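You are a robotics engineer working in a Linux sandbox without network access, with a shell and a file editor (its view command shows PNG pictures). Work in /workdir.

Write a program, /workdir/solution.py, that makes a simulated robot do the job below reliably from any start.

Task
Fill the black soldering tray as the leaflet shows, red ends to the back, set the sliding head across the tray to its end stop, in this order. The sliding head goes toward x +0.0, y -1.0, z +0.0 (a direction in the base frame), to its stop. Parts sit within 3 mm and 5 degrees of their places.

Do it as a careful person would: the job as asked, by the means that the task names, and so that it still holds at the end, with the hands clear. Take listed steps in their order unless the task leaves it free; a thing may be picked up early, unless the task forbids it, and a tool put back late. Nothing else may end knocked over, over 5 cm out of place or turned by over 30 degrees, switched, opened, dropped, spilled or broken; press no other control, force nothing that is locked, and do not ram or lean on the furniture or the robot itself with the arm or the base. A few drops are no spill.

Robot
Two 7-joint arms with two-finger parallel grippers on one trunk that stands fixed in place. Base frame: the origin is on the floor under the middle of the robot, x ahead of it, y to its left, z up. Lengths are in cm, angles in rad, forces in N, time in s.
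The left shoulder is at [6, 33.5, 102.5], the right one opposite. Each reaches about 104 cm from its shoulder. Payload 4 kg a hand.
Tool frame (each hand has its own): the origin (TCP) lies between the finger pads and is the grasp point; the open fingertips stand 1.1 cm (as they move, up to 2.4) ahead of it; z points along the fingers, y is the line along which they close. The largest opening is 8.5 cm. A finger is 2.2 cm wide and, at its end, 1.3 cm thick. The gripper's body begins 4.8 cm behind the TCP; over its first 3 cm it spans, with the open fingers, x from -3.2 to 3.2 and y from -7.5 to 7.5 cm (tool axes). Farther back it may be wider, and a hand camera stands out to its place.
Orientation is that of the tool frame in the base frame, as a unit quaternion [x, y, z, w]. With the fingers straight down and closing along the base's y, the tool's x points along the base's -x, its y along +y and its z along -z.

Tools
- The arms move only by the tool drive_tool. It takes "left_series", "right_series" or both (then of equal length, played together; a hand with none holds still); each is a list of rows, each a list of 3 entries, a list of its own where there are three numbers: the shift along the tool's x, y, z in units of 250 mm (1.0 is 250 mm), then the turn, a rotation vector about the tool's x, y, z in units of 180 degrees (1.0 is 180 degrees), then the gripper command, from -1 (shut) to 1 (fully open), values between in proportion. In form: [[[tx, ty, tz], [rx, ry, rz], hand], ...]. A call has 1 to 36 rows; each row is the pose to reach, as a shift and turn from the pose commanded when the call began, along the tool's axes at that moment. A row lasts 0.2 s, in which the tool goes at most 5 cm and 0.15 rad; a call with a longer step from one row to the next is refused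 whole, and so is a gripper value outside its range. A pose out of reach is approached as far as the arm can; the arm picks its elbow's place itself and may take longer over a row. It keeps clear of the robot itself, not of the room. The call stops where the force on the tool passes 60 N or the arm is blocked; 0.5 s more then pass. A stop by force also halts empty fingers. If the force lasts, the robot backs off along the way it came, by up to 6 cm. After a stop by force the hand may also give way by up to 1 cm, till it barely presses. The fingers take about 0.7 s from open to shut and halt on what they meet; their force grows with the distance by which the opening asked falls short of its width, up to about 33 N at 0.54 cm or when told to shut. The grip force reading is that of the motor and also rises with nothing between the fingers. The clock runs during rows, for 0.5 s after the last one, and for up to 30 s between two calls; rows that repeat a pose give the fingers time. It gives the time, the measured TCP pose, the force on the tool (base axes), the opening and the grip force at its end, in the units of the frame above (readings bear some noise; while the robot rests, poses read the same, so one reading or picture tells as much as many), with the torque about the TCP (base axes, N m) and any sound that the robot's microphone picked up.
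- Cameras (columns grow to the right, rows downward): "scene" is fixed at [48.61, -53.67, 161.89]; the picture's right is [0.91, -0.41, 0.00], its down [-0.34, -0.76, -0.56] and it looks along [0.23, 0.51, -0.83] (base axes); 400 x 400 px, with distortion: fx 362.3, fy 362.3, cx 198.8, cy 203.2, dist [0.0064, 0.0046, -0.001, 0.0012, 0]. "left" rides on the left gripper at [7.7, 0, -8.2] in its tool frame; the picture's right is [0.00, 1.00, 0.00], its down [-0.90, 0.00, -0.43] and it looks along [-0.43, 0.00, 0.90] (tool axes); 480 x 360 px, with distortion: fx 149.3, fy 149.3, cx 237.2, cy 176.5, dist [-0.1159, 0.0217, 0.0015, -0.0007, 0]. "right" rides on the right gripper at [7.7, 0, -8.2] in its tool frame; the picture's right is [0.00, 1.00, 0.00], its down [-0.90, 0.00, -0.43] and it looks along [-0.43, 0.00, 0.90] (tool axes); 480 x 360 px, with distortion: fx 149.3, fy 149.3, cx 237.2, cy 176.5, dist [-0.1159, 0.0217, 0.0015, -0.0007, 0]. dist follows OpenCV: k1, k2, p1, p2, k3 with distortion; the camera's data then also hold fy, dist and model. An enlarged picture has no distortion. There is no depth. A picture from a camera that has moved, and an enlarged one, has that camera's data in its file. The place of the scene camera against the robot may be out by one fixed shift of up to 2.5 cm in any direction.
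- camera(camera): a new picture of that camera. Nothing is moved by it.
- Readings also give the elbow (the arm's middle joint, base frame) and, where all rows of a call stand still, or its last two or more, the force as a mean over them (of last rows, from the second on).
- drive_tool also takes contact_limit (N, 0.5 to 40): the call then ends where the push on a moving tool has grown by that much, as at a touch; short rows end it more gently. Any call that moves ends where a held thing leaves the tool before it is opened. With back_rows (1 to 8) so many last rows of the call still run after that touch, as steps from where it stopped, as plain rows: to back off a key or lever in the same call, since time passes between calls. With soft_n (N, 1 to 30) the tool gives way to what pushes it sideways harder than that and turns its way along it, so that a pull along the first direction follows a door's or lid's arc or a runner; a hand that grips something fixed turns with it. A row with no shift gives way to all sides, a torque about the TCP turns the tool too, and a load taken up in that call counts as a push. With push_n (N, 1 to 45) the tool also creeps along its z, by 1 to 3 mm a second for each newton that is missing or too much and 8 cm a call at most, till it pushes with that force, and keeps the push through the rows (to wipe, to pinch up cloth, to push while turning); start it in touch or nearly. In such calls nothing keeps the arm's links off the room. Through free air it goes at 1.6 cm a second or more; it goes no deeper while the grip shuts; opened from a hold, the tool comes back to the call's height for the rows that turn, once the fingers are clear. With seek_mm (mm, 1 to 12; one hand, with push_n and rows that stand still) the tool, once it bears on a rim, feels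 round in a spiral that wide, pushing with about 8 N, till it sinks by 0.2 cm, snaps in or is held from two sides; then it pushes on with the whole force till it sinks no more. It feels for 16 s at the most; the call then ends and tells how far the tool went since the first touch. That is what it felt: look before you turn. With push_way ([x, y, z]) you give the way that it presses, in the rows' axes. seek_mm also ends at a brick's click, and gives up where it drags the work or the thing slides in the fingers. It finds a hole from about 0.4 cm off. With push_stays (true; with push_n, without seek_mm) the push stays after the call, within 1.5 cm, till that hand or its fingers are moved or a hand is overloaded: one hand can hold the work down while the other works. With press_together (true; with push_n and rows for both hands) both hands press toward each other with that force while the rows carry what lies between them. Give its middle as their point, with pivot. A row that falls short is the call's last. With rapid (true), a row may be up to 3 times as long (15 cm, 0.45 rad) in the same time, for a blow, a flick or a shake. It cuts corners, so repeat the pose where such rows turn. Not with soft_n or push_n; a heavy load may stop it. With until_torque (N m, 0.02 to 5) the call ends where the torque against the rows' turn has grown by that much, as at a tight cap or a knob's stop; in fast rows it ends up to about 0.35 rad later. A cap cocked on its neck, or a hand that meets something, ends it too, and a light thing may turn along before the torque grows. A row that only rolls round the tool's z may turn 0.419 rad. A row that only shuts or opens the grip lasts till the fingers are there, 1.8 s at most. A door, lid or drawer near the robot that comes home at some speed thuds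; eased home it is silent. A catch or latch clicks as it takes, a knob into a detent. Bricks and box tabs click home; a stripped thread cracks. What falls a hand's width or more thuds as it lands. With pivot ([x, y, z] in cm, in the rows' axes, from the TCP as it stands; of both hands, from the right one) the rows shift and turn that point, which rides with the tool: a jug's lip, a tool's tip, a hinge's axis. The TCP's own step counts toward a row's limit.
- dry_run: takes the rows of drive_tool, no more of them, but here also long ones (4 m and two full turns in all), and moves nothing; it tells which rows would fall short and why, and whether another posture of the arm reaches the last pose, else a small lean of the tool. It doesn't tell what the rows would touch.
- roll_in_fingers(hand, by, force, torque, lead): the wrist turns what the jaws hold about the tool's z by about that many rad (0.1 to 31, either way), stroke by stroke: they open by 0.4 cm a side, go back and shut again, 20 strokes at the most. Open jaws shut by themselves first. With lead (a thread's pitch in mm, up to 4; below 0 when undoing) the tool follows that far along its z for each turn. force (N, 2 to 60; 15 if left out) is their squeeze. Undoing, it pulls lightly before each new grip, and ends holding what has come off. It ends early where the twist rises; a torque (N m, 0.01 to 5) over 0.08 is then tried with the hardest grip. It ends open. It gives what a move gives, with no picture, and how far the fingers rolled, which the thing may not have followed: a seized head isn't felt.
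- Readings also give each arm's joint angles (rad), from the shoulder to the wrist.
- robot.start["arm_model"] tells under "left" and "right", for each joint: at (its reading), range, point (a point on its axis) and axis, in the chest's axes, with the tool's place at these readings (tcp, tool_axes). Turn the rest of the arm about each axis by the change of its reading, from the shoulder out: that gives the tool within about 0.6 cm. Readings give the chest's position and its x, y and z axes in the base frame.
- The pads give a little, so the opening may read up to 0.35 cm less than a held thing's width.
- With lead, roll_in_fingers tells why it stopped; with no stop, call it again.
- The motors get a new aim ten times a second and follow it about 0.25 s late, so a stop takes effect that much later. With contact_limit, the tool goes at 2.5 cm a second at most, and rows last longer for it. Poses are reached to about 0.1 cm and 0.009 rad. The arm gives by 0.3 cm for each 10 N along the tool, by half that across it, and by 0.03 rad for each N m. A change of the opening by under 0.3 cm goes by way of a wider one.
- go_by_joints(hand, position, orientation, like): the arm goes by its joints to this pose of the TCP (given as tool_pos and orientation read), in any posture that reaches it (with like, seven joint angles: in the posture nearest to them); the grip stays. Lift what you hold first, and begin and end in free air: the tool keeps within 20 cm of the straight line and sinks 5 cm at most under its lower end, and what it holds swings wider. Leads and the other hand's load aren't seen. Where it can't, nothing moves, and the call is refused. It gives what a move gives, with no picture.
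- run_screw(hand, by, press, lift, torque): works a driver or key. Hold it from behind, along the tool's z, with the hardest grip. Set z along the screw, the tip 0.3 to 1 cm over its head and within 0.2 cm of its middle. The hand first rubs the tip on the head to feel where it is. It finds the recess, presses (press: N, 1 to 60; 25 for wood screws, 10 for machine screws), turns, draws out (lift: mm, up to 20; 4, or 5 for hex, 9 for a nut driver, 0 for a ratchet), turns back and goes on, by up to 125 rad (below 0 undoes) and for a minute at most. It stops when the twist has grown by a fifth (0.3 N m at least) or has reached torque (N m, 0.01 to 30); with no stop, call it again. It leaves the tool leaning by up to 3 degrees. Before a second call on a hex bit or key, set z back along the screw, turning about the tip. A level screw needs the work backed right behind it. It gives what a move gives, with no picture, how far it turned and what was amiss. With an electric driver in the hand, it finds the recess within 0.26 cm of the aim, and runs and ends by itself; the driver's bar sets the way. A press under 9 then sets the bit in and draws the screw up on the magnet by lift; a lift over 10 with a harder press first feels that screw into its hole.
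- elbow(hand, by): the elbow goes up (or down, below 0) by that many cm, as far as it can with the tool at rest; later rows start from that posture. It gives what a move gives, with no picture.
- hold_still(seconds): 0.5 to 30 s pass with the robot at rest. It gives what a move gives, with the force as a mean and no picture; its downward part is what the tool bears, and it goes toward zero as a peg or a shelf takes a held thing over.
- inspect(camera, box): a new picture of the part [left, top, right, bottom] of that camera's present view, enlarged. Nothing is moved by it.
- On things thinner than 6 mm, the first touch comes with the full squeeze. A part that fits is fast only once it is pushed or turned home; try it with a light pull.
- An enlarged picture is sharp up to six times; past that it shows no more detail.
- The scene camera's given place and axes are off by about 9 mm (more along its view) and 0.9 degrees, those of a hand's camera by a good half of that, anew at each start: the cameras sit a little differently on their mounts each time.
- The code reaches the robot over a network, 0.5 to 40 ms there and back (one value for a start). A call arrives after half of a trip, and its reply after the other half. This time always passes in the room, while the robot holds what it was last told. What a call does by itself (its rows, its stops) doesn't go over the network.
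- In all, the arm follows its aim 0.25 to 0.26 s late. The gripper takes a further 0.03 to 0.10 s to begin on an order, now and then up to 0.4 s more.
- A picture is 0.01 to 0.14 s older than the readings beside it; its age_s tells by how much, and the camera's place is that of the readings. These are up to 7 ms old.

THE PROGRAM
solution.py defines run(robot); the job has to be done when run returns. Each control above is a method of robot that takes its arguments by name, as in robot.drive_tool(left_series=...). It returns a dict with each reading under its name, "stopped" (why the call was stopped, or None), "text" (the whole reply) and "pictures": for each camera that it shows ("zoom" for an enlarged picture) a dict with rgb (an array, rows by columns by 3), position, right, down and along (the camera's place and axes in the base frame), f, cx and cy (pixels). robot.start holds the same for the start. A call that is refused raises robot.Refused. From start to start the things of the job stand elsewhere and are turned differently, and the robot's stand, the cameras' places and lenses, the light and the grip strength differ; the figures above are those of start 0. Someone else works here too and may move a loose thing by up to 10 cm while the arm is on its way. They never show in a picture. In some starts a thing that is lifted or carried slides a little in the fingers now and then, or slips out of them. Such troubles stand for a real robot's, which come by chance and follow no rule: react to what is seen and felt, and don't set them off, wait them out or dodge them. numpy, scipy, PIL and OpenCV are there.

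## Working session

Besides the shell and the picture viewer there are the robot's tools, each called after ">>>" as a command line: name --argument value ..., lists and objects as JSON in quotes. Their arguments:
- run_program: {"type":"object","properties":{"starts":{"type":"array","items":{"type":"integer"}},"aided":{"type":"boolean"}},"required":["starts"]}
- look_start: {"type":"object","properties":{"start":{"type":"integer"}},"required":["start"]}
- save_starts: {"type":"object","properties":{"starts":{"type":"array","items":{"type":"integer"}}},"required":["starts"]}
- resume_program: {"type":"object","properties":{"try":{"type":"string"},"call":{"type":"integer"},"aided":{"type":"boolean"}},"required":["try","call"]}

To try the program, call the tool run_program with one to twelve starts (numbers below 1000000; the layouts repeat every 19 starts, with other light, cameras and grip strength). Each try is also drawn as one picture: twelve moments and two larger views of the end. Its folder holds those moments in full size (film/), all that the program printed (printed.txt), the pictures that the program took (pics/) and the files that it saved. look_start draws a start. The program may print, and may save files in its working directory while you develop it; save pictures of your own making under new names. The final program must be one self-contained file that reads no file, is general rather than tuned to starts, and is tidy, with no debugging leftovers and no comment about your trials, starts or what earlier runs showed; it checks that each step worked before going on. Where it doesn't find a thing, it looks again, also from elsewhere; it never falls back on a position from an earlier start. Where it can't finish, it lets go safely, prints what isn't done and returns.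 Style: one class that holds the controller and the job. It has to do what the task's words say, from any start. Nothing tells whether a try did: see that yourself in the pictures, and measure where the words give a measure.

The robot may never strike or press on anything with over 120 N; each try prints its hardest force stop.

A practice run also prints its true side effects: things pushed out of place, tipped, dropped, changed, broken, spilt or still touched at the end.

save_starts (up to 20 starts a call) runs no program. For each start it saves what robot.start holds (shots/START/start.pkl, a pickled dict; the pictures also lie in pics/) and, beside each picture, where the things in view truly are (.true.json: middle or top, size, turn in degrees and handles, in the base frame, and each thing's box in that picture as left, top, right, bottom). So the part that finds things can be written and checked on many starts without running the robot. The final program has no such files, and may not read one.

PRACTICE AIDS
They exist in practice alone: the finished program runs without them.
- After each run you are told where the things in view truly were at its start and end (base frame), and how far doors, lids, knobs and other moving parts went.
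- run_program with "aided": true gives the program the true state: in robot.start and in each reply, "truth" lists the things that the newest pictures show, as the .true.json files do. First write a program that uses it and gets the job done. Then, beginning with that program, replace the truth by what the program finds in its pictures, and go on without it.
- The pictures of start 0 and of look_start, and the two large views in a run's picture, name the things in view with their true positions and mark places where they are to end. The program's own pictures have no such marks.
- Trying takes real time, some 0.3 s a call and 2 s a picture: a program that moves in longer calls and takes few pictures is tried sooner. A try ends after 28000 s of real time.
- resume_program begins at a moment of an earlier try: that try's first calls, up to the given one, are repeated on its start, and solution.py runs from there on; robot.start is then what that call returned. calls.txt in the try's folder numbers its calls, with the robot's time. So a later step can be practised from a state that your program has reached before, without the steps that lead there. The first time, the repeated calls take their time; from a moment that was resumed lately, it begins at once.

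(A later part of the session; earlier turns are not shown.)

View /tmp/w/a.png

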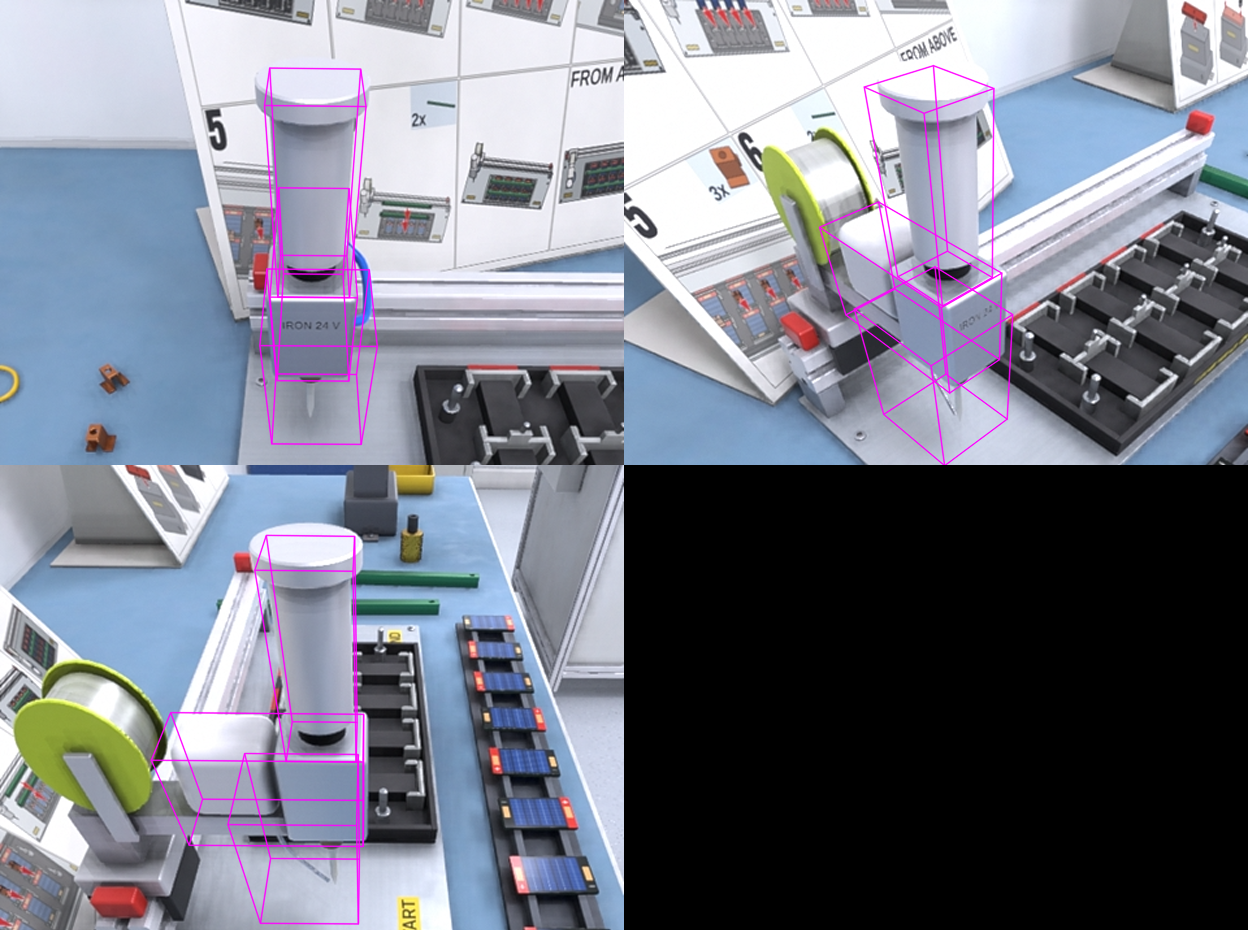

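```bash
cd /workdir/dev; ls; wc -l src/*.py; cat src/a_geometry.py src/b_models.py
```

```text
base.py
build.sh
core.py
edge.py
fing.py
fit_tray.py
he.py
lg.sh
lib.py
mont.py
mounts1.pkl
src
t_full.py
t_head.py
t_ins.py
t_prec.py
t_probe.py
t_scale.py
t_survey.py
t_x.py
tail.py
util.py
   89 src/a_geometry.py
  255 src/b_models.py
  153 src/c_vision.py
  245 src/d_robot.py
  331 src/e_job.py
 1073 total
"""Fill the soldering tray as the leaflet shows, then slide the head to its end stop.

Lengths are in cm, poses are 4x4 matrices, and a box is [x0, x1, y0, y1, z0, z1].
Things are measured by fitting models of their edges to the hand cameras' pictures.
"""
from functools import cache
from itertools import islice, product
from types import SimpleNamespace as Record

import cv2
import numpy as np
from numpy.linalg import inv, norm
from scipy.optimize import least_squares
from scipy.spatial.transform import Rotation


# ---------------------------------------------------------------- geometry

def frame(position=(0, 0, 0), turn=(0, 0, 0)):
    pose = np.eye(4)
    pose[:3, :3] = Rotation.from_rotvec(turn).as_matrix()
    pose[:3, 3] = position
    return pose


def twist(pose):
    """The shift and the rotation vector of a pose, as six numbers."""
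    return np.r_[pose[:3, 3], Rotation.from_matrix(pose[:3, :3]).as_rotvec()]


def flat(position=(0, 0, 0), yaw=0.0):
    return frame(position, (0, 0, np.radians(yaw)))


def leaning(position, yaw, lean):
    """A tool pose whose fingers lean from straight down toward the camera's side."""
    return flat(position, yaw) @ frame(turn=(0, -np.radians(lean), 0)) @ frame(turn=(np.pi, 0, 0))


def shifted(pose, shift):
    return frame(shift) @ pose


def carry(pose, points):
    return np.asarray(points, float) @ pose[:3, :3].T + pose[:3, 3]


def unit(vectors):
    return vectors / (norm(vectors, axis=-1, keepdims=True) + 1e-12)


def distance(a, b):
    return norm(a[:3, 3] - b[:3, 3])


def angle(a, b):
    return np.degrees(norm(twist(inv(a) @ b)[3:]))


def mirrored(boxes, axis):
    boxes = np.array(boxes, float)
    other = boxes.copy()
    other[:, [2 * axis, 2 * axis + 1]] = -boxes[:, [2 * axis + 1, 2 * axis]]
    return np.vstack([boxes, other])


def crosses(start, ends, boxes):
    """Which of the lines from one start to many ends pass through a box."""
    way = (ends - start)[:, None] + 1e-9
    a, b = (boxes[:, 0::2] - start) / way, (boxes[:, 1::2] - start) / way
    return (np.minimum(a, b).max(2).clip(min=0) < np.maximum(a, b).min(2).clip(max=1)).any(1)


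def gap(points, boxes, horizon=3.0):
    """The least distance from points to boxes, below zero where one lies inside."""
    near = ((boxes[:, 0::2] < points.max(0) + horizon) & (boxes[:, 1::2] > points.min(0) - horizon)).all(1)
    if not near.any():
        return horizon
    out = np.maximum(boxes[near, 0::2] - points[:, None], points[:, None] - boxes[near, 1::2])
    return min(horizon, (norm(out.clip(min=0), axis=2) + out.max(2).clip(max=0)).min())


def skin(box, step):
    """Points spread over the faces of a box."""
    axes = [np.linspace(a, b, max(1, int(np.ceil((b - a) / step))) + (b > a)) for a, b in zip(box[0::2], box[1::2])]
    points = np.array(list(product(*axes)))
    return points[(np.isclose(points, box[0::2]) | np.isclose(points, box[1::2])).any(1)]


# ---------------------------------------------------------------- the gripper

HANDS = ("left", "right")
SIDE = {"left": 1, "right": -1}
SHOULDER, WRIST, REACH = np.array([6, 33.5, 102.5]), 30.95, 72.9
FULL_OPENING = 8.5
MOUNT = frame((7.7, 0, -8.2), (0, -np.arctan2(.43, .9), 0)) @ flat(yaw=90)


def fingertip(opening):
    """How far the fingertips stand ahead of the TCP."""
    return np.sqrt(33.05 - (opening / 2 - .57) ** 2) - 3.3


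def gripper_boxes(opening):
    """Pads, finger links and palm in the tool's frame."""
    y, z = opening / 2, fingertip(opening)
    half = [(-1.1, 1.1, y, y + .8, z - 3.75, z), (-.8, .8, y, y + 1.3, z - 3.75, z - .45),
            (-1.6, 1.6, y, y + 1.5, z - 5.2, z - 3.6), (-.7, .7, y, y + 3.2, z - 5.9, z - 3),
            (-1.95, 1.95, .6 * y, y + 1.4, -7, z - 5.2), (-.7, .7, y, max(5, y + 3.25), -9.3, -3.3),
            (-2, 2, 0, 2.5, -6.5, -4.8), (-2.6, 2.6, 0, 4.2, -10, -6.5)]
    return mirrored(half, 1)


@cache
def gripper_skin(opening):
    """Points on the hand, its fittings and the wrist, in the tool's frame."""
    turns = np.arange(24) * np.pi / 12
    rings = [np.c_[r * np.cos(turns), r * np.sin(turns), z + 0 * turns]
             for z, r in [(-7.8, 3.2)] + [(z, 3.85 if z > -23 else 4.7) for z in np.arange(-10, -37, -1.5)]]
    fittings = [(6.5, 9.8, -1.4, 1.4, -11.7, -8.2), (3.8, 6.5, -.6, .6, -12.6, -10.4),
                (3.5, 8, -4.6, 4.6, -16.6, -14.2), (-5.4, -3, -1.5, 1.5, -12, -8.2)]
    return np.vstack(rings + [skin(box, .6 if box[5] > 0 else 1.2) for box in [*gripper_boxes(opening), *fittings]])


def stretch(hand, tool):
    """The distance from the shoulder to the wrist."""
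    return norm(carry(tool, (0, 0, -WRIST)) - SHOULDER * (1, SIDE[hand], 1))


def attitude(hand, tool):
    """A tool's lean, as a level rotation vector, and its yaw, counted the way that this wrist can turn."""
    lean = np.cross((0, 0, -1), tool[:3, 2])
    lean = unit(lean) * np.arctan2(norm(lean), -tool[2, 2])
    ahead = frame(turn=-lean)[:3, :3] @ tool[:3, 0]
    middle = -SIDE[hand] * np.radians(50)
    yaw = (np.arctan2(ahead[1], ahead[0]) - middle + np.pi) % (2 * np.pi) - np.pi + middle
    return np.r_[lean[:2], yaw]


def reaches(hand, tool):
    return stretch(hand, tool) < REACH and -195 < SIDE[hand] * np.degrees(attitude(hand, tool)[2]) < 100


def between(hand, start, goal, step=3.0):
    """Tool poses along a straight way that starts and ends gently; the step is their mean spacing."""
    a, b = (np.r_[pose[:3, 3], attitude(hand, pose)] for pose in (start, goal))
    count = int(max(norm((b - a)[:3]) / step, (norm((b - a)[3:5]) + abs(b[5] - a[5])) / .09)) + 1
    shares = np.arange(1, count + 1) / count
    stations = a + (b - a) * (shares ** 2 * (3 - 2 * shares))[:, None]
    return [frame(s[:3], (s[3], s[4], 0)) @ leaning((0, 0, 0), np.degrees(s[5]), 0) for s in stations]


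def grasps(body, depths, yaws, rolls=(0,), slides=(0,), best_lean=10):
    """Ways to pinch a box, with the fingertips down to some depth; the tool poses are in the box's frame."""
    corners, face, ways = skin(body, np.inf), skin((-1.1, 1.1, 0, 0, -2.4, 0), .1), []
    for yaw, roll, lean in product(yaws, rolls, range(-50, 51, 5)):
        turn = flat(yaw=yaw) @ frame(turn=(np.radians(roll), 0, 0)) @ leaning((0, 0, 0), 0, lean)
        axis = turn[:3, 1]
        width, span = 2 * body[2 * abs(axis[:2]).argmax() + 1], np.ptp(corners @ axis)
        opening = round(span + (.7 if roll else 1.2), 1)
        pad = carry(turn, face + (0, 0, fingertip(span)))
        for depth, slide in product(depths, slides):
            rise = depth - pad[:, 2].min() + max(0, abs(axis[2]) * (opening / 2 + .8) - .2)
            pads = [pad + side * axis * width / 2 + (0, 0, rise) for side in (1, -1)]
            touching = [(pad[:, 2] > body[4]) & (pad[:, 2] < body[5]) for pad in pads]
            if max(pad[:, 2].min() for pad in pads) < body[5] - .25:
                x, y, _ = np.mean([pad[touch].mean(0) for pad, touch in zip(pads, touching)], 0) - slide * turn[:3, 0]
                bite = min(-face[touch, 2].mean() for touch in touching) + .1
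                cost = .8 / bite + abs(lean - best_lean) / 20 + abs(roll) / 4 + abs((yaw + 45) % 90 - 45) / 10 + 3 * abs(slide)
                ways.append(Record(tool=shifted(turn, (-x, -y, rise)), width=width, opening=opening, bite=bite,
                                   up=np.array([0, 0, 1]), cost=cost))
    return ways


def turning_grasps(yaw, width, limit):
    """Ways to pinch a small tumbled part by its middle, from all round one of its axes."""
    tools = [leaning((0, 0, 0), yaw + flip, swing) @ frame((0, 0, .3 - fingertip(width)))
             for flip, swing in product((0, 180), range(-limit, limit + 1, 6))]
    return [Record(tool=tool, width=width, opening=width + 1.2, bite=1, up=-tool[:3, 2], cost=5) for tool in tools]


def set_down(pose, hold):
    """The pose nearest to a level one in which the hand, which can lean only so far, sets a held part down."""
    tool = pose @ inv(hold)
    excess = max(0, np.arccos(np.clip(-tool[2, 2], -1, 1)) - np.radians(55 if tool[2, 0] > 0 else 30))
    return frame(pose[:3, 3], unit(np.cross(tool[:3, 2], (0, 0, -1))) * excess) @ frame(turn=twist(pose)[3:])


def crowding(room):
    """What it costs to grasp with so little room."""
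    return 8 * max(0, .9 - room) + 12 * max(0, -room)


def pinched(hold):
    """A part's pose in the tool's frame once the pads have squared and centred it."""
    axis = hold[:3, abs(hold[1, :3]).argmax()]
    swing = np.cross(axis, (0, np.sign(axis[1]), 0))
    return frame(hold[:3, 3] * (1, 0, 1), unit(swing) * np.arcsin(norm(swing))) @ frame(turn=twist(hold)[3:])


# ---------------------------------------------------------------- edge models
# An edge sample is [point, tangent, face normal, colour, outline]. The colour (weights of log RGB)
# is stronger on the tangent's left. An outline counts only where it is seen against the background.

LIGHT, DARK = (1 / 3, 1 / 3, 1 / 3), (-1 / 3, -1 / 3, -1 / 3)
RED, GREEN, BLUE, COPPER, GOLD = (1, -1, 0), (-.5, 1, -.5), (-1, 0, 1), (1, 0, -1), (0, 1, 0)


def segment(a, b, normal, colour, step, outline=False):
    a, b = np.array(a, float), np.array(b, float)
    count = max(1, round(norm(b - a) / step))
    return np.array([[*(a + (b - a) * (k + .5) / count), *unit(b - a), *normal, *colour, outline] for k in range(count)])


def polygon(corners, colour, step, outline=False):
    following = np.roll(corners, -1, 0)
    normal = unit(np.cross(corners, following).sum(0))
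    return np.vstack([segment(a, b, normal, colour, step, outline) for a, b in zip(corners, following)])


def rectangle(x0, x1, y0, y1, z, colour, step, outline=False):
    return polygon([(x0, y0, z), (x1, y0, z), (x1, y1, z), (x0, y1, z)], colour, step, outline)


def circle(centre, radius, colour, count=12):
    turns = np.arange(count) * 2 * np.pi / count
    ring = np.c_[np.cos(turns), np.sin(turns), 0 * turns] * radius / np.cos(np.pi / count)
    return polygon(centre + ring, colour, np.inf)


def bore(low, high, radius, colour):
    """The outlines of a hole along z through a plate."""
    samples = []
    for z, side in ((high, 1), (low, -1)):
        for sample in circle((0, 0, z), radius, colour, 20):
            point, tangent, normal = sample[:3], -side * sample[3:6], side * sample[6:9]
            samples += [np.r_[point, tangent, normal, colour, 1], np.r_[point, -tangent, np.cross(tangent, normal), colour, 1]]
    return np.array(samples)


def silhouette(boxes, colour, step):
    """The outlines of all faces of some boxes."""
    faces = []
    for box, axis, side in product(boxes, range(3), (0, 1)):
        ring = [(side, 0, 0), (side, 1, 0), (side, 1, 1), (side, 0, 1)][::1 if side else -1]
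        corners = [[box[2 * k + end] for k, end in enumerate(np.roll(corner, axis))] for corner in ring]
        faces.append(polygon(corners, colour, step, True))
    return np.vstack(faces)


def shape(edges, boxes=(), key=None, grasps=(), **more):
    return Record(edges=np.vstack(edges), boxes=np.reshape(boxes, (-1, 6)), key=key,
                  grasps=sorted(grasps, key=lambda grasp: grasp.cost), **more)


def pads_model(opening):
    """The outlines of the finger pads as the hand's camera sees them, about the point between the fingertips."""
    edges = []
    for side in (1, -1):
        inner, outer = side * opening / 2, side * (opening / 2 + .65)
        lines = [((.55, inner, 0), (-.55, inner, 0)), ((-1.1, inner, -.6), (-1.1, inner, -3)),
                 ((1, outer - side * .1, -.23), (1, inner + side * .1, -.23)), ((1.1, outer, -1.1), (1.1, outer, -.6))]
        edges += [segment(*line[::side], (.7, 0, -.7), DARK, .08) for line in lines]
    return shape(edges)


# ---------------------------------------------------------------- the machine and its parts
# The tray's frame has its origin in the tray's middle, level with the tops of the fences.
# A part has a coloured patch by which it is noticed, and a key feature that tells it from look-alikes.

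COLUMNS, ROWS, POSTS = (9.3, 3.1, -3.1, -9.3), (3.16, -3.16), (13.1, -13.1)
BENCH, PLATE, FLOOR = -2.38, -1.93, -1.28


def tilts(*angles, count=8):
    """For each of some angles, the turns that tilt a thing by so much to every side."""
    ways = [(np.cos(a), np.sin(a), 0) for a in np.arange(count) * 2 * np.pi / count]
    return [[frame(turn=np.radians(tilt) * np.array(way)) for way in ways[:count if tilt % 180 else 1]] for tilt in angles]


def tray_model():
    quarter = [(0, .2, 0, 1.86), (0, 1.2, 1.86, 2.26), (5.12, 6.52, 1.86, 2.26), (6.12, 6.52, 0, 1.86)]
    column = mirrored(mirrored([(*piece, -1.5, 0) for piece in quarter], 0), 1)
    fences = np.vstack([column + (0, 0, y, y, 0, 0) for y in COLUMNS])
    rim = mirrored(mirrored([(6.9, 7.39, 0, 14.98, -2, -.36), (0, 7.39, 14.5, 14.98, -2, -.36)], 0), 1)
    pins = [box for y in COLUMNS for box in ((-.2, .2, y - .7, y + .7, 0, .85), (-.18, .18, y - .18, y + .18, 0, 1.65))]
    posts = [(x - .3, x + .3, y - .3, y + .3, -.2, 1.65) for x, y in product(ROWS, POSTS)]
    edges = [rectangle(*box[:4], 0, LIGHT, .35, True) for box in fences]
    edges += [circle((x, y, -.245), .595, LIGHT) for x, y in product(ROWS, POSTS)]
    border = [rectangle(-7.39, 7.39, -14.98, 14.98, -.36, DARK, .8, True)]
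    border += [rectangle(6.9, 7.39, y - 1.88, y + 1.88, -.36, RED, .6) for y in COLUMNS]
    return shape(edges + border, np.vstack([fences, rim, pins, posts]), border=shape(border))


def panel_model():
    """A solar panel, with its red end toward +x."""
    bounds = np.array([-2.9, 2.9, -1.8, 1.8, -.15, .15])
    band, cell = rectangle(2.11, 2.88, -1.79, 1.79, .16, RED, .3), rectangle(-2.01, 2.1, -1.59, 1.59, .16, BLUE, .4)
    tabs = [rectangle(x - .24, x + .24, -.66, .66, .16, GOLD, .17) for x in (2.5, -2.5)]
    return shape([band, cell, *tabs], bounds, name="panel", bounds=bounds, turns=(0,), swing=.08, key=shape([band]),
                 patch=Record(hues=(-15, 13), lengths=(2.4, 4.6), width=.3, centre=(2.5, 0, .15), yaws=(90, -90)),
                 grasps=grasps(bounds, (-.8, -.45, -.13), (0, 180, 90, -90), slides=(0, .7, -.7)),
                 rests=tilts(0, 15, 30), usual=(-14, 8))


def link_model():
    """A copper link: a bridge on two feet, with its channel along x."""
    sides = mirrored([(-.69, .69, .28, .415, -.69, .56), (-.69, .69, .28, .935, -.69, -.6)], 1)
    edges = [silhouette([(-.69, .69, -.415, .415, .55, .62), *sides], COPPER, .15), bore(.55, .68, .268, COPPER)]
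    boxes = np.vstack([mirrored(mirrored([(.29, .69, 0, .415, .55, .62), (0, .69, .275, .415, .55, .62)], 0), 1), sides])
    yaws = [a + b for a in range(0, 360, 90) for b in range(-30, 31, 10)]
    upright = grasps((-.7, .7, -.42, .42, -.7, .7), (-.45,), yaws, (0, 10, -10, 17, -17, 24, -24), best_lean=30)
    return shape(edges, boxes, name="link", turns=(0, 180), swing=.02,
                 bounds=np.array([-.7, .7, -.95, .95, -.7, .7]),
                 patch=Record(hues=(12, 45), lengths=(1.1, 3.4), width=.85, centre=(0, 0, 0), yaws=range(0, 180, 12)),
                 grasps=upright + turning_grasps(0, .84, 48) + turning_grasps(90, 1.4, 177),
                 rests=tilts(0, 180, 112, 90, 22, 45, 68, 135, 158, count=12), usual=(5, 33))


def bar_model():
    """A green hold-down bar, lying along x, with a hole near each end."""
    bounds = np.array([-14.1, 14.1, -.7, .7, -.6, .6])
    holes = [circle((x, 0, .6), .37, DARK, 20) for x in POSTS]
    return shape([silhouette([bounds * (1, 1, .96, .96, 1, 1)], GREEN, .4), *holes], bounds, name="bar", bounds=bounds, turns=(0, 180), swing=.04,
                 key=shape(holes), patch=Record(hues=(115, 165), lengths=(20, 33), width=.8, centre=(0, 0, .3), yaws=(0,)),
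                 grasps=grasps(bounds, (-.4,), (0, 180)), rests=tilts(0), usual=(0, -32))


TRAY, PANEL, LINK, BAR = tray_model(), panel_model(), link_model(), bar_model()

# The rail with its stops, the sliding head at the start of its way, and the leaflet's corner behind them.
RAIL = np.array([(10, 13, -24, 27.5, -2.1, 3.6), (10.2, 12.8, -24, -21.6, 3, 5.1), (10.2, 12.8, 25.6, 26.9, 3, 5.1)])
SPOOL = [(10.05 - 2.55 * np.cos(a), 10.05 + 2.55 * np.cos(a), 21.4, 24.6, 8.6, 11.2 + 2.55 * np.sin(a + .2))
         for a in np.arange(8) * .2]
HEAD = np.array([(9.2, 13.7, 20.5, 25.5, 1.3, 4.7), (10.1, 12.8, 21.7, 24.3, 4.7, 8.6), (0, 12.8, 21.7, 24.3, 7, 8.6),
                 (9.5, 10.7, 21.1, 24.9, 7.4, 11.9), (-1.8, 7.1, 21.2, 24.8, 7.1, 11.7), (-1.5, 4.5, 20, 25.5, 1.6, 9),
                 (-1.5, 1.5, 21.5, 24.5, 11.5, 17.7), *SPOOL])
MACHINE = np.vstack([RAIL, HEAD, (21, 60, -26, 14, -2, 25)])
FIXTURES = np.vstack([MACHINE, TRAY.boxes])
GROUND = np.array([(-90, 90, -90, 90, -9, BENCH), (-7.8, 13.5, -23.2, 28.3, -9, PLATE), (-7.4, 7.4, -15, 15, -9, FLOOR)])
# The piece of the rack, with its two ribs, under a panel that lies on it.
RACK = np.array([(-3.4, 3.4, -3.4, 3.4, -2, -1.1), *mirrored([(1.6, 2.1, -3.4, 3.4, -2, -.15)], 0)])
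# What a travelling hand keeps clear of: the machine, and whatever lies on the bench or in the tray.
CLUTTER = np.vstack([MACHINE, (-21, 60, -90, 90, -9, -.9), (-7.4, 7.4, -15, 15, -2, 1.7)])
```

```bash
cd /workdir/dev; cat src/c_vision.py
```

```text
# ---------------------------------------------------------------- pictures

def pixels(view, points):
    seen = carry(view.world, points)
    return view.centre + view.focus * seen[..., :2] / seen[..., 2:].clip(min=.1)


def on_level(view, spots, height):
    """Where the lines of sight through some pixels meet a level plane."""
    rays = np.c_[(np.atleast_2d(spots) - view.centre) / view.focus, np.ones(len(np.atleast_2d(spots)))]
    rays = rays @ view.world[:3, :3]
    return view.eye + rays * (height - view.eye[2]) / rays[:, 2:].clip(max=-1e-3)


def shades(view, spots):
    """The log colours at some rows of pixels."""
    spots = spots.astype(np.float32)
    return cv2.remap(view.image, spots[..., 0], spots[..., 1], cv2.INTER_LINEAR, borderMode=cv2.BORDER_REPLICATE)


def in_sight(view, points, screens=()):
    spots = pixels(view, points)
    seen = ((spots > 3) & (spots < np.array(view.image.shape[1::-1]) - 4)).all(1)
    for pose, boxes in [*view.screens, *screens]:
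        seen &= ~crosses(carry(inv(pose), view.eye), carry(inv(pose), points), boxes)
    return seen


def shown_edges(view, model, pose, screens=()):
    """The edge samples of a model that a view should show, and their normals in the picture."""
    eye, edges = carry(inv(pose), view.eye), model.edges
    rays = unit(eye - edges[:, :3])
    facing, beyond = (rays * edges[:, 6:9]).sum(1), (rays * np.cross(edges[:, 3:6], edges[:, 6:9])).sum(1)
    spaced = np.arange(len(edges)) * .618 % 1 < 1.2 * np.hypot(facing, beyond)
    edges = edges[(facing > 0) & (edges[:, 12] * beyond <= 0) & spaced]
    edges = edges[in_sight(view, carry(pose, edges[:, :3]), screens)]
    points, tangents, normals = edges[:, :3], edges[:, 3:6], edges[:, 6:9]
    beside = points + .02 * np.cross(tangents, normals)
    inner = (edges[:, 12] > 0) & crosses(eye, 2 * beside - eye, model.boxes)
    edges = edges[~inner & ~crosses(eye, points + .02 * normals, model.boxes)]
    along = unit(pixels(view, carry(pose, edges[:, :3] + .01 * edges[:, 3:6])) - pixels(view, carry(pose, edges[:, :3])))
    return edges, np.c_[-along[:, 1], along[:, 0]]


def scale(view, points):
    """Pixels per cm at some points."""
    return view.focus / np.median(carry(view.world, points)[:, 2])


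def sweep(view, model, poses, reach, step, screens=(), ways=((1, 0, 0), (0, 1, 0))):
    """The best of some poses, each tried with shifts along some ways, and its score."""
    steps = np.arange(-round(reach / step), round(reach / step) + 1) * step
    shifts = np.array(list(product(steps, repeat=len(ways)))) @ np.array(ways)
    best = (poses[0], -1)
    for pose in poses:
        edges, normals = shown_edges(view, model, pose, screens)
        if len(edges) < 8:
            continue
        points = carry(pose, edges[:, :3])
        spots = pixels(view, points[:, None] + shifts)
        across = normals[:, None] * max(1, .7 * step * scale(view, points))
        contrast = (shades(view, spots - across) - shades(view, spots + across)) @ edges[:, 9:12, None]
        scores = np.tanh(contrast[..., 0] / .4).mean(0)
        if scores.max() > best[1]:
            best = (shifted(pose, shifts[scores.argmax()]), scores.max())
    return best


def find_edges(view, model, pose, reach, screens):
    """Where the picture shows each edge sample, searched along its normal."""
    edges, normals = shown_edges(view, model, pose, screens)
    if len(edges) == 0:
        return Record(view=view, points=edges[:, :3], spots=normals, normals=normals, count=0, slack=1)
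    points = carry(pose, edges[:, :3])
    spots, density = pixels(view, points), scale(view, points)
    reach = max(2, reach * density)
    offsets = np.arange(-reach - 2, reach + 2.25, .5)
    lines = spots[:, None] + offsets[:, None] * normals[:, None]
    along = 1.5 * normals[:, None, ::-1] * (1, -1)
    profile = sum(shades(view, lines + k * along) for k in (-1, 0, 1)) / 3
    rows, offsets = np.arange(len(edges)), offsets[2:-2]
    contrast = ((profile[:, :-4] - profile[:, 4:]) @ edges[:, 9:12, None])[..., 0]
    chosen = (contrast * np.exp(-.5 * (offsets / reach) ** 2) * (abs(offsets) <= reach)).argmax(1)

    # Blur shifts an edge of the log picture toward its dark side, so it is placed by the plain values.
    slope = np.exp(profile[:, :-4]) - np.exp(profile[:, 4:])
    slope = (slope @ unit(slope[rows, chosen])[..., None])[..., 0]
    peak = (slope * (abs(offsets - offsets[chosen, None]) <= 1.5)).argmax(1).clip(1, len(offsets) - 2)
    before, top, after = (slope[rows, peak + k] for k in (-1, 0, 1))
    found = (contrast[rows, chosen] > .06) & (top >= before) & (top >= after)
    offset = offsets[peak] + .5 * ((before - after) / (2 * (before - 2 * top + after) - 1e-9)).clip(-1, 1)
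    return Record(view=view, points=edges[found, :3], spots=(spots + offset[:, None] * normals)[found],
                  normals=normals[found], count=len(edges), slack=max(1, .035 * density))


def fit(views, model, pose, spread, reaches=(.4, .25, .12, .06), screens=()):
    """Fit a model to the edges in some views; gives its pose and the share of its edges that were found.

    The spread tells how far (cm, rad) each of its six freedoms is likely to be from the given pose.
    """
    first, stiffness = pose, 1 / np.array(spread, float) ** 2
    for reach in reaches:
        finds = [find_edges(view, model, pose, reach, screens) for view in views]
        if sum(len(find.points) for find in finds) < 8:
            return first, 0.0

        def misses(at):
            return np.concatenate([((pixels(f.view, carry(at, f.points)) - f.spots) * f.normals).sum(1) / f.slack
                                   for f in finds])

        for _ in range(4):
            miss = misses(pose)
            slopes = np.stack([(misses(pose @ frame(e[:3], e[3:])) - miss) / 1e-4 for e in 1e-4 * np.eye(6)], 1)
            weights = 1 / (1 + (miss / max(.5, 1.5 * np.median(abs(miss)))) ** 2)
            step = -np.linalg.solve(slopes.T @ (slopes * weights[:, None]) + np.diag(stiffness),
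                                    slopes.T @ (weights * miss) + stiffness * twist(inv(first) @ pose))
            pose = pose @ frame(step[:3], step[3:])
    return pose, (abs(miss) < 1).sum() / sum(find.count for find in finds)


def patches(view, patch, height):
    """The middles and directions of the spots in a view that have a certain colour and size."""
    low, high = patch.hues
    coloured = ((2. * view.hsv[..., 0] - low) % 360 <= high - low) & (view.hsv[..., 1] > 50) & (view.hsv[..., 2] > 40)
    count, labels, sizes, _ = cv2.connectedComponentsWithStats(coloured.astype(np.uint8))
    for label in np.flatnonzero(sizes[1:, cv2.CC_STAT_AREA] > 30) + 1:
        points = on_level(view, np.argwhere(labels == label)[:, ::-1], height)
        middle, sides, yaw = cv2.minAreaRect(points[:, :2].astype(np.float32))
        if patch.lengths[0] < max(sides) < patch.lengths[1] and min(sides) > patch.width:
            yield np.r_[middle, height], yaw + 90 * (sides[1] > sides[0])


def locate(view, model, guesses, reach, spread, screens=(), **options):
    """The pose near one of some guesses that suits a view best, and how well it does."""
    pose, _ = sweep(view, model, guesses, reach, .1, screens, **options)
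    pose, quality = fit([view], model, pose, spread, (.3, .2, .12, .06), screens)
    keyed = model.key is None or fit([view], model.key, pose, (.02, .02, .02, .01, .01, .01), (.06,), screens)[1] > .5
    return pose, quality if keyed else quality / 2


def identify(view, model, place, yaw):
    """The pose of the part whose coloured patch is seen at some place, and how well it suits the view."""
    rises = (-1.2, 0, 1.2) if model.bounds[1] > 1 else (0,)
    places = [on_level(view, pixels(view, place), place[2] + rise)[0] for rise in rises]
    best = (None, -1)
    for rests in model.rests:
        guesses = [flat(place, yaw + turn) @ rest @ frame(np.negative(model.patch.centre))
                   for place, turn, rest in product(places, model.patch.yaws, rests)]
        best = max(best, locate(view, model, guesses, .4, (.8, .8, .8, .1, .1, .2)), key=lambda find: find[1])
        if best[1] > .87:
            break
    return best
```

```bash
cd /workdir/dev; cat src/d_robot.py
```

```text
# ---------------------------------------------------------------- the job

class Mishap(Exception):
    """A step did not go as planned."""


class TrayJob:
    POSTURE = [0.3, 0.5, -0.1, 1.4, 0.0, 1.1, -0.3]
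    ABOVE, HOVER = (0, 0, 4.2), (0, 0, 3.4)
    SPOTS = [(-14, 8), (-14, 28), (-14, -10), (0, 35), (17, 27), (0, -32), (0, 8), (0, -8), (-14, -30),
             (14, 40), (14, -36), (-6, 46), (-4, -44)]

    def __init__(self, robot):
        self.robot = robot
        self.state = robot.start
        self.lens = {hand: robot.start["pictures"][hand] for hand in HANDS}
        self.mount = {hand: MOUNT for hand in HANDS}
        self.tool = {hand: self.reading(hand) for hand in HANDS}
        self.averaged = {hand: 1 for hand in HANDS}
        self.asked = {hand: FULL_OPENING for hand in HANDS}
        self.hand = "left"
        self.tray = self.held = self.sought = None
        self.ground = GROUND
        self.loose, self.vacated, self.failed = [], [], []
        self.slots = [Record(model=model, pose=pose, filled=False) for model, pose in
                      [(PANEL, flat((ROWS[0], y, -.32))) for y in COLUMNS]
                      + [(PANEL, flat((ROWS[1], y, -.32))) for y in COLUMNS[::-1]]
                      + [(LINK, flat((0, y, .53), 90)) for y in COLUMNS]
                      + [(BAR, flat((x, 0, .43), 90)) for x in ROWS]]

    # ------------------------------------------------------------ plain moves of the working hand

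    def reading(self, hand):
        return frame(self.state[f"{hand}_tool_pos"], Rotation.from_quat(self.state[f"{hand}_orientation"]).as_rotvec())

    def here(self):
        return self.tool[self.hand]

    def opening(self):
        return float(np.clip(self.state[f"{self.hand}_gripper_width"], 0, FULL_OPENING))

    def arrive(self, aim):
        """Take in a move's result. The arm is steadier than its readings, so they only nudge the known pose."""
        hand, reading = self.hand, self.reading(self.hand)
        arrived = not self.state["stopped"] and distance(reading, aim) < .7 and angle(reading, aim) < 3
        self.averaged[hand] = min(self.averaged[hand] + 1, 15) if arrived else 1
        nudge = twist(inv(aim) @ reading) / self.averaged[hand]
        self.tool[hand] = aim @ frame(nudge[:3], nudge[3:])
        if self.held and self.opening() < self.held.width - .55:
            self.held = None
            raise Mishap("a part slipped out of the fingers")
        return arrived

    def command(self, control, **arguments):
        try:
            return getattr(self.robot, control)(**arguments)
        except self.robot.Refused as refusal:
            raise Mishap(f"the robot refused a call ({refusal})") from refusal

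    def drive(self, poses, **options):
        """Drive through some poses, one row each; tells whether the tool got to the last."""
        grip = 2 * self.asked[self.hand] / FULL_OPENING - 1
        for first in range(0, len(poses), 36):
            batch = poses[first:first + 36]
            steps = [twist(inv(self.here()) @ pose) for pose in batch]
            rows = [[(step[:3] / 25).tolist(), (step[3:] / np.pi).tolist(), grip] for step in steps]
            self.state = self.command("drive_tool", **{f"{self.hand}_series": rows}, **options)
            if not self.arrive(batch[-1]):
                return False
        return True

    def move(self, goal):
        return self.drive(between(self.hand, self.here(), goal) + [goal])

    def feel(self, legs, force, wobble=0.0):
        """Creep along some legs, each a goal and a step, until something is touched; gives the distance left.

        The arm follows its rows most exactly in the soft mode, here set so stiff that it does not give way.
        """
        poses = [self.here()]
        for goal, step in legs:
            start = poses[-1]
            way = twist(inv(start) @ goal)
            count = int(max(norm(way[:3]) / step, norm(way[3:]) / .05)) + 1
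            poses += [start @ frame(way[:3] * k / count, way[3:] * k / count) for k in range(1, count + 1)]
        for k in range(2, count):
            poses[-k] = shifted(poses[-k], wobble * np.array([np.cos(k), np.sin(k), 0]))
        self.drive(poses[1:], contact_limit=force, soft_n=30)
        return float((self.here() - goal)[:3, 3] @ unit((start - goal)[:3, 3]))

    def set_opening(self, opening):
        self.asked[self.hand] = opening
        self.drive([self.here()])

    def home_pose(self):
        return leaning((46, 35 * SIDE[self.hand], 105), 0, 10)

    def untwist(self):
        """Bring the arm into the posture from which it works."""
        goal = self.home_pose()
        self.state = self.command("go_by_joints", hand=self.hand, position=goal[:3, 3].tolist(), like=self.POSTURE,
                                  orientation=Rotation.from_matrix(goal[:3, :3]).as_quat().tolist())
        self.arrive(goal)

    def use(self, hand):
        """Make a hand the working one, once the other is out of the way."""
        if hand != self.hand:
            self.travel(self.home_pose())
            self.hand = hand

    # ------------------------------------------------------------ travelling

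    def room(self, tool, boxes, opening=None):
        """How far the hand, with what it holds, stays from some boxes in the tray's frame."""
        points = gripper_skin(round(opening or max(self.opening(), self.asked[self.hand]), 1))
        if self.held and not opening:
            points = np.vstack([points, carry(self.held.hold, skin(self.held.model.bounds, 1))])
        return gap(carry(inv(self.tray) @ tool, points), boxes)

    def is_free(self, start, goal, margin):
        longest = max(REACH, stretch(self.hand, start), stretch(self.hand, goal)) + .01
        return all(stretch(self.hand, pose) < longest and self.room(pose, CLUTTER) > margin
                   for pose in between(self.hand, start, goal, 1.5))

    def detours(self, pose):
        """Places to which the hand can withdraw from a pose in a straight line."""
        side = SIDE[self.hand]
        shifts = [(0, 0, 0), (0, 0, 4), (0, 0, 9), (-3, 0, 16), (-5, 0, 24), (-13, 0, 3), (-20, 0, 6), (0, 8 * side, 3)]
        places = [shifted(pose, shift) for shift in shifts] + [pose @ frame((0, 0, -back)) for back in (8, 16, 24)]
        margin = min(1.0, self.room(pose, CLUTTER) - .15)
        return [place for place in places if stretch(self.hand, place) < REACH + .3 and self.is_free(pose, place, margin)]

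    def travel(self, goal):
        """Go to a pose by the shortest way found that keeps clear of the machine."""
        start = self.here()
        stations = [start, goal]
        if not self.is_free(start, goal, 1.0):
            ways = sorted(product(self.detours(start), self.detours(goal)),
                          key=lambda way: norm(np.diff([pose[:3, 3] * (1, 1, 2) for pose in (start, *way, goal)], axis=0), axis=1).sum())
            way = next((way for way in ways if self.is_free(*way, 1.0)), None)
            if way is None:
                raise Mishap("there is no clear way for the hand")
            stations = [start, *way, goal]
        poses = [pose for a, b in zip(stations, stations[1:]) for pose in between(self.hand, a, b)]
        if not self.drive(poses + [goal]):
            raise Mishap("the arm did not get through")

    # ------------------------------------------------------------ looking

    def look(self, point, radius):
        """An enlarged picture of the surroundings of a point."""
        lens, tool = self.lens[self.hand], self.here()
        world = inv(tool @ self.mount[self.hand])
        x, y, depth = carry(world, point)
        off = np.array([x, y]) / depth
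        squeeze = 1 + lens["dist"][0] * (off @ off) + lens["dist"][1] * (off @ off) ** 2
        size = np.array(lens["rgb"].shape[1::-1])
        half = size / size[1] * np.clip(lens["f"] * np.arctan(radius / depth), 27, size[1] / 2 - 1)
        middle = np.clip((lens["cx"], lens["cy"]) + lens["f"] * off * squeeze, half, size - half)
        box = [int(side) for side in (*(middle - half), *(middle + half))]
        picture = self.command("inspect", camera=self.hand, box=box)["pictures"]["zoom"]
        rgb = cv2.GaussianBlur(picture["rgb"].astype(np.float32), (0, 0), .7)
        screens = [(tool, gripper_boxes(self.opening()))] + ([] if self.tray is None else [(self.tray, MACHINE)])
        return Record(image=np.log(rgb + 20), hsv=cv2.cvtColor(rgb.astype(np.uint8), cv2.COLOR_RGB2HSV),
                      focus=picture["f"], centre=np.array([picture["cx"], picture["cy"]]), world=world,
                      eye=inv(world)[:3, 3], tool=tool, screens=screens)

    def viewpoints(self, point, away):
        """Tool poses from which the camera sees a point from so far away, the steepest views first."""
        sight = carry(MOUNT, away * unit(np.array([0, -.12, 1])))
        for lean, yaw in product((20, 30, 40, 50), (0, -30, 30, -60, 60, -90)):
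            pose = leaning((0, 0, 0), yaw * SIDE[self.hand], lean)
            pose[:3, 3] = point - carry(pose, sight)
            eye, aim = carry(inv(self.tray), [(pose @ MOUNT)[:3, 3], point])
            if (stretch(self.hand, pose) < REACH - .8 and self.room(pose, CLUTTER) > 1.5
                    and not crosses(eye, aim[None], MACHINE + np.tile((-.8, .8), 3))[0]):
                yield pose

    def find_fingertips(self):
        """The pose of the point between the open fingertips, in the camera's frame."""
        best = Record(quality=0)
        for x, y in ((62, 38), (56, 44), (66, 30), (58, 22)):
            self.move(leaning((x, y * SIDE[self.hand], 104), 0, 28))
            model, tips = pads_model(self.opening()), self.here() @ frame((0, 0, fingertip(self.opening())))
            view = self.look(carry(tips, (0, 0, -.7)), 5.5)
            view.screens = []
            tips, _ = sweep(view, model, [tips @ frame((0, 0, z)) for z in np.arange(-2, 2.1, .2)], 1.5, .1)
            tips, quality = fit([view], model, tips, (1, 1, 1, .003, .003, .03), (.25, .12, .06))
            self.note("pads", quality, twist(inv(view.tool) @ tips))
            if quality > best.quality:
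                best = Record(quality=quality, pose=view.world @ tips)
            if quality > .8:
                break
        if best.quality < .5:
            raise Mishap("the camera does not show the fingers")
        return best.pose

    def find_tray(self):
        """Search the bench for the tray, from one place after another."""
        for x, y in ((52, 8), (52, -5), (58, 25), (45, 12)):
            self.move(leaning((x, y * SIDE[self.hand], 104), 0, 25))
            guess = flat((x + 18, 0, 76))
            view = self.look(guess[:3, 3], 35)
            pose, _ = sweep(view, TRAY.border, [guess @ flat(yaw=yaw) for yaw in range(-15, 16, 5)], 22, .6)
            pose, quality = fit([view], TRAY.border, pose, (3, 3, 3, .005, .005, .1), (1.5, 1, .5, .3))
            self.note("tray", quality, twist(pose))
            if quality > .55:
                return pose
        raise Mishap("the tray is not to be found")

    def calibrate(self):
        """Work out how the camera sits on the hand, and where the tray stands, from views of fingers and tray."""
        side, sightings = SIDE[self.hand], []
        tips, tips_on_tool = self.find_fingertips(), np.array([0, 0, fingertip(self.opening())])
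        first = self.mount[self.hand] = shifted(MOUNT, tips_on_tool - (MOUNT @ tips)[:3, 3])
        if self.tray is None:
            self.tray = self.find_tray()
        for place, yaw, lean in (((-6, 3, 11), 0, 20), ((-1, 2, 11), -90, 22), ((-6, 2, 11), -170, 5),
                                 ((-8, 6, 9), -30, 30), ((-5, 4, 10), 45, 12)):
            self.travel(leaning(carry(self.tray, np.multiply(place, (1, side, 1))), yaw * side, lean))
            view = self.look(self.tray[:3, 3], 15)
            pose, _ = sweep(view, TRAY, [shifted(self.tray, (0, 0, z)) for z in (0, -.4, .4, -.8, .8)], 1.6, .2)
            pose, quality = fit([view], TRAY, pose, (1, 1, 1, .01, .01, .03), (.3, .2, .12, .06))
            self.note("sighting", quality, twist(pose))
            if quality > .5:
                sightings.append((view.tool, view.world @ pose))
            if len(sightings) == 4:
                break
        if len(sightings) < 3:
            raise Mishap("the tray is not seen well enough")

        def unpack(x):
            return first @ frame(x[:3], x[3:6]), flat(x[6:9], x[9])

        def misses(x):
            mount, tray = unpack(x)
            seen = [twist(inv(tray) @ tool @ mount @ pose) * (1, 1, 1, 15, 15, 30) for tool, pose in sightings]
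            fingers = twist(mount @ tips)
            return np.concatenate([*seen, 3 * (fingers[:3] - tips_on_tool), [fingers[3:] @ (-18, 0, 24)]])

        result = least_squares(misses, np.r_[np.zeros(6), self.tray[:3, 3], 0], loss="soft_l1", f_scale=.1)
        self.mount[self.hand], self.tray = unpack(result.x)
        self.note("calib", self.hand, result.x, np.sqrt((result.fun[:-4].reshape(-1, 6) ** 2).mean(0)), len(sightings), result.fun[-4:])
```

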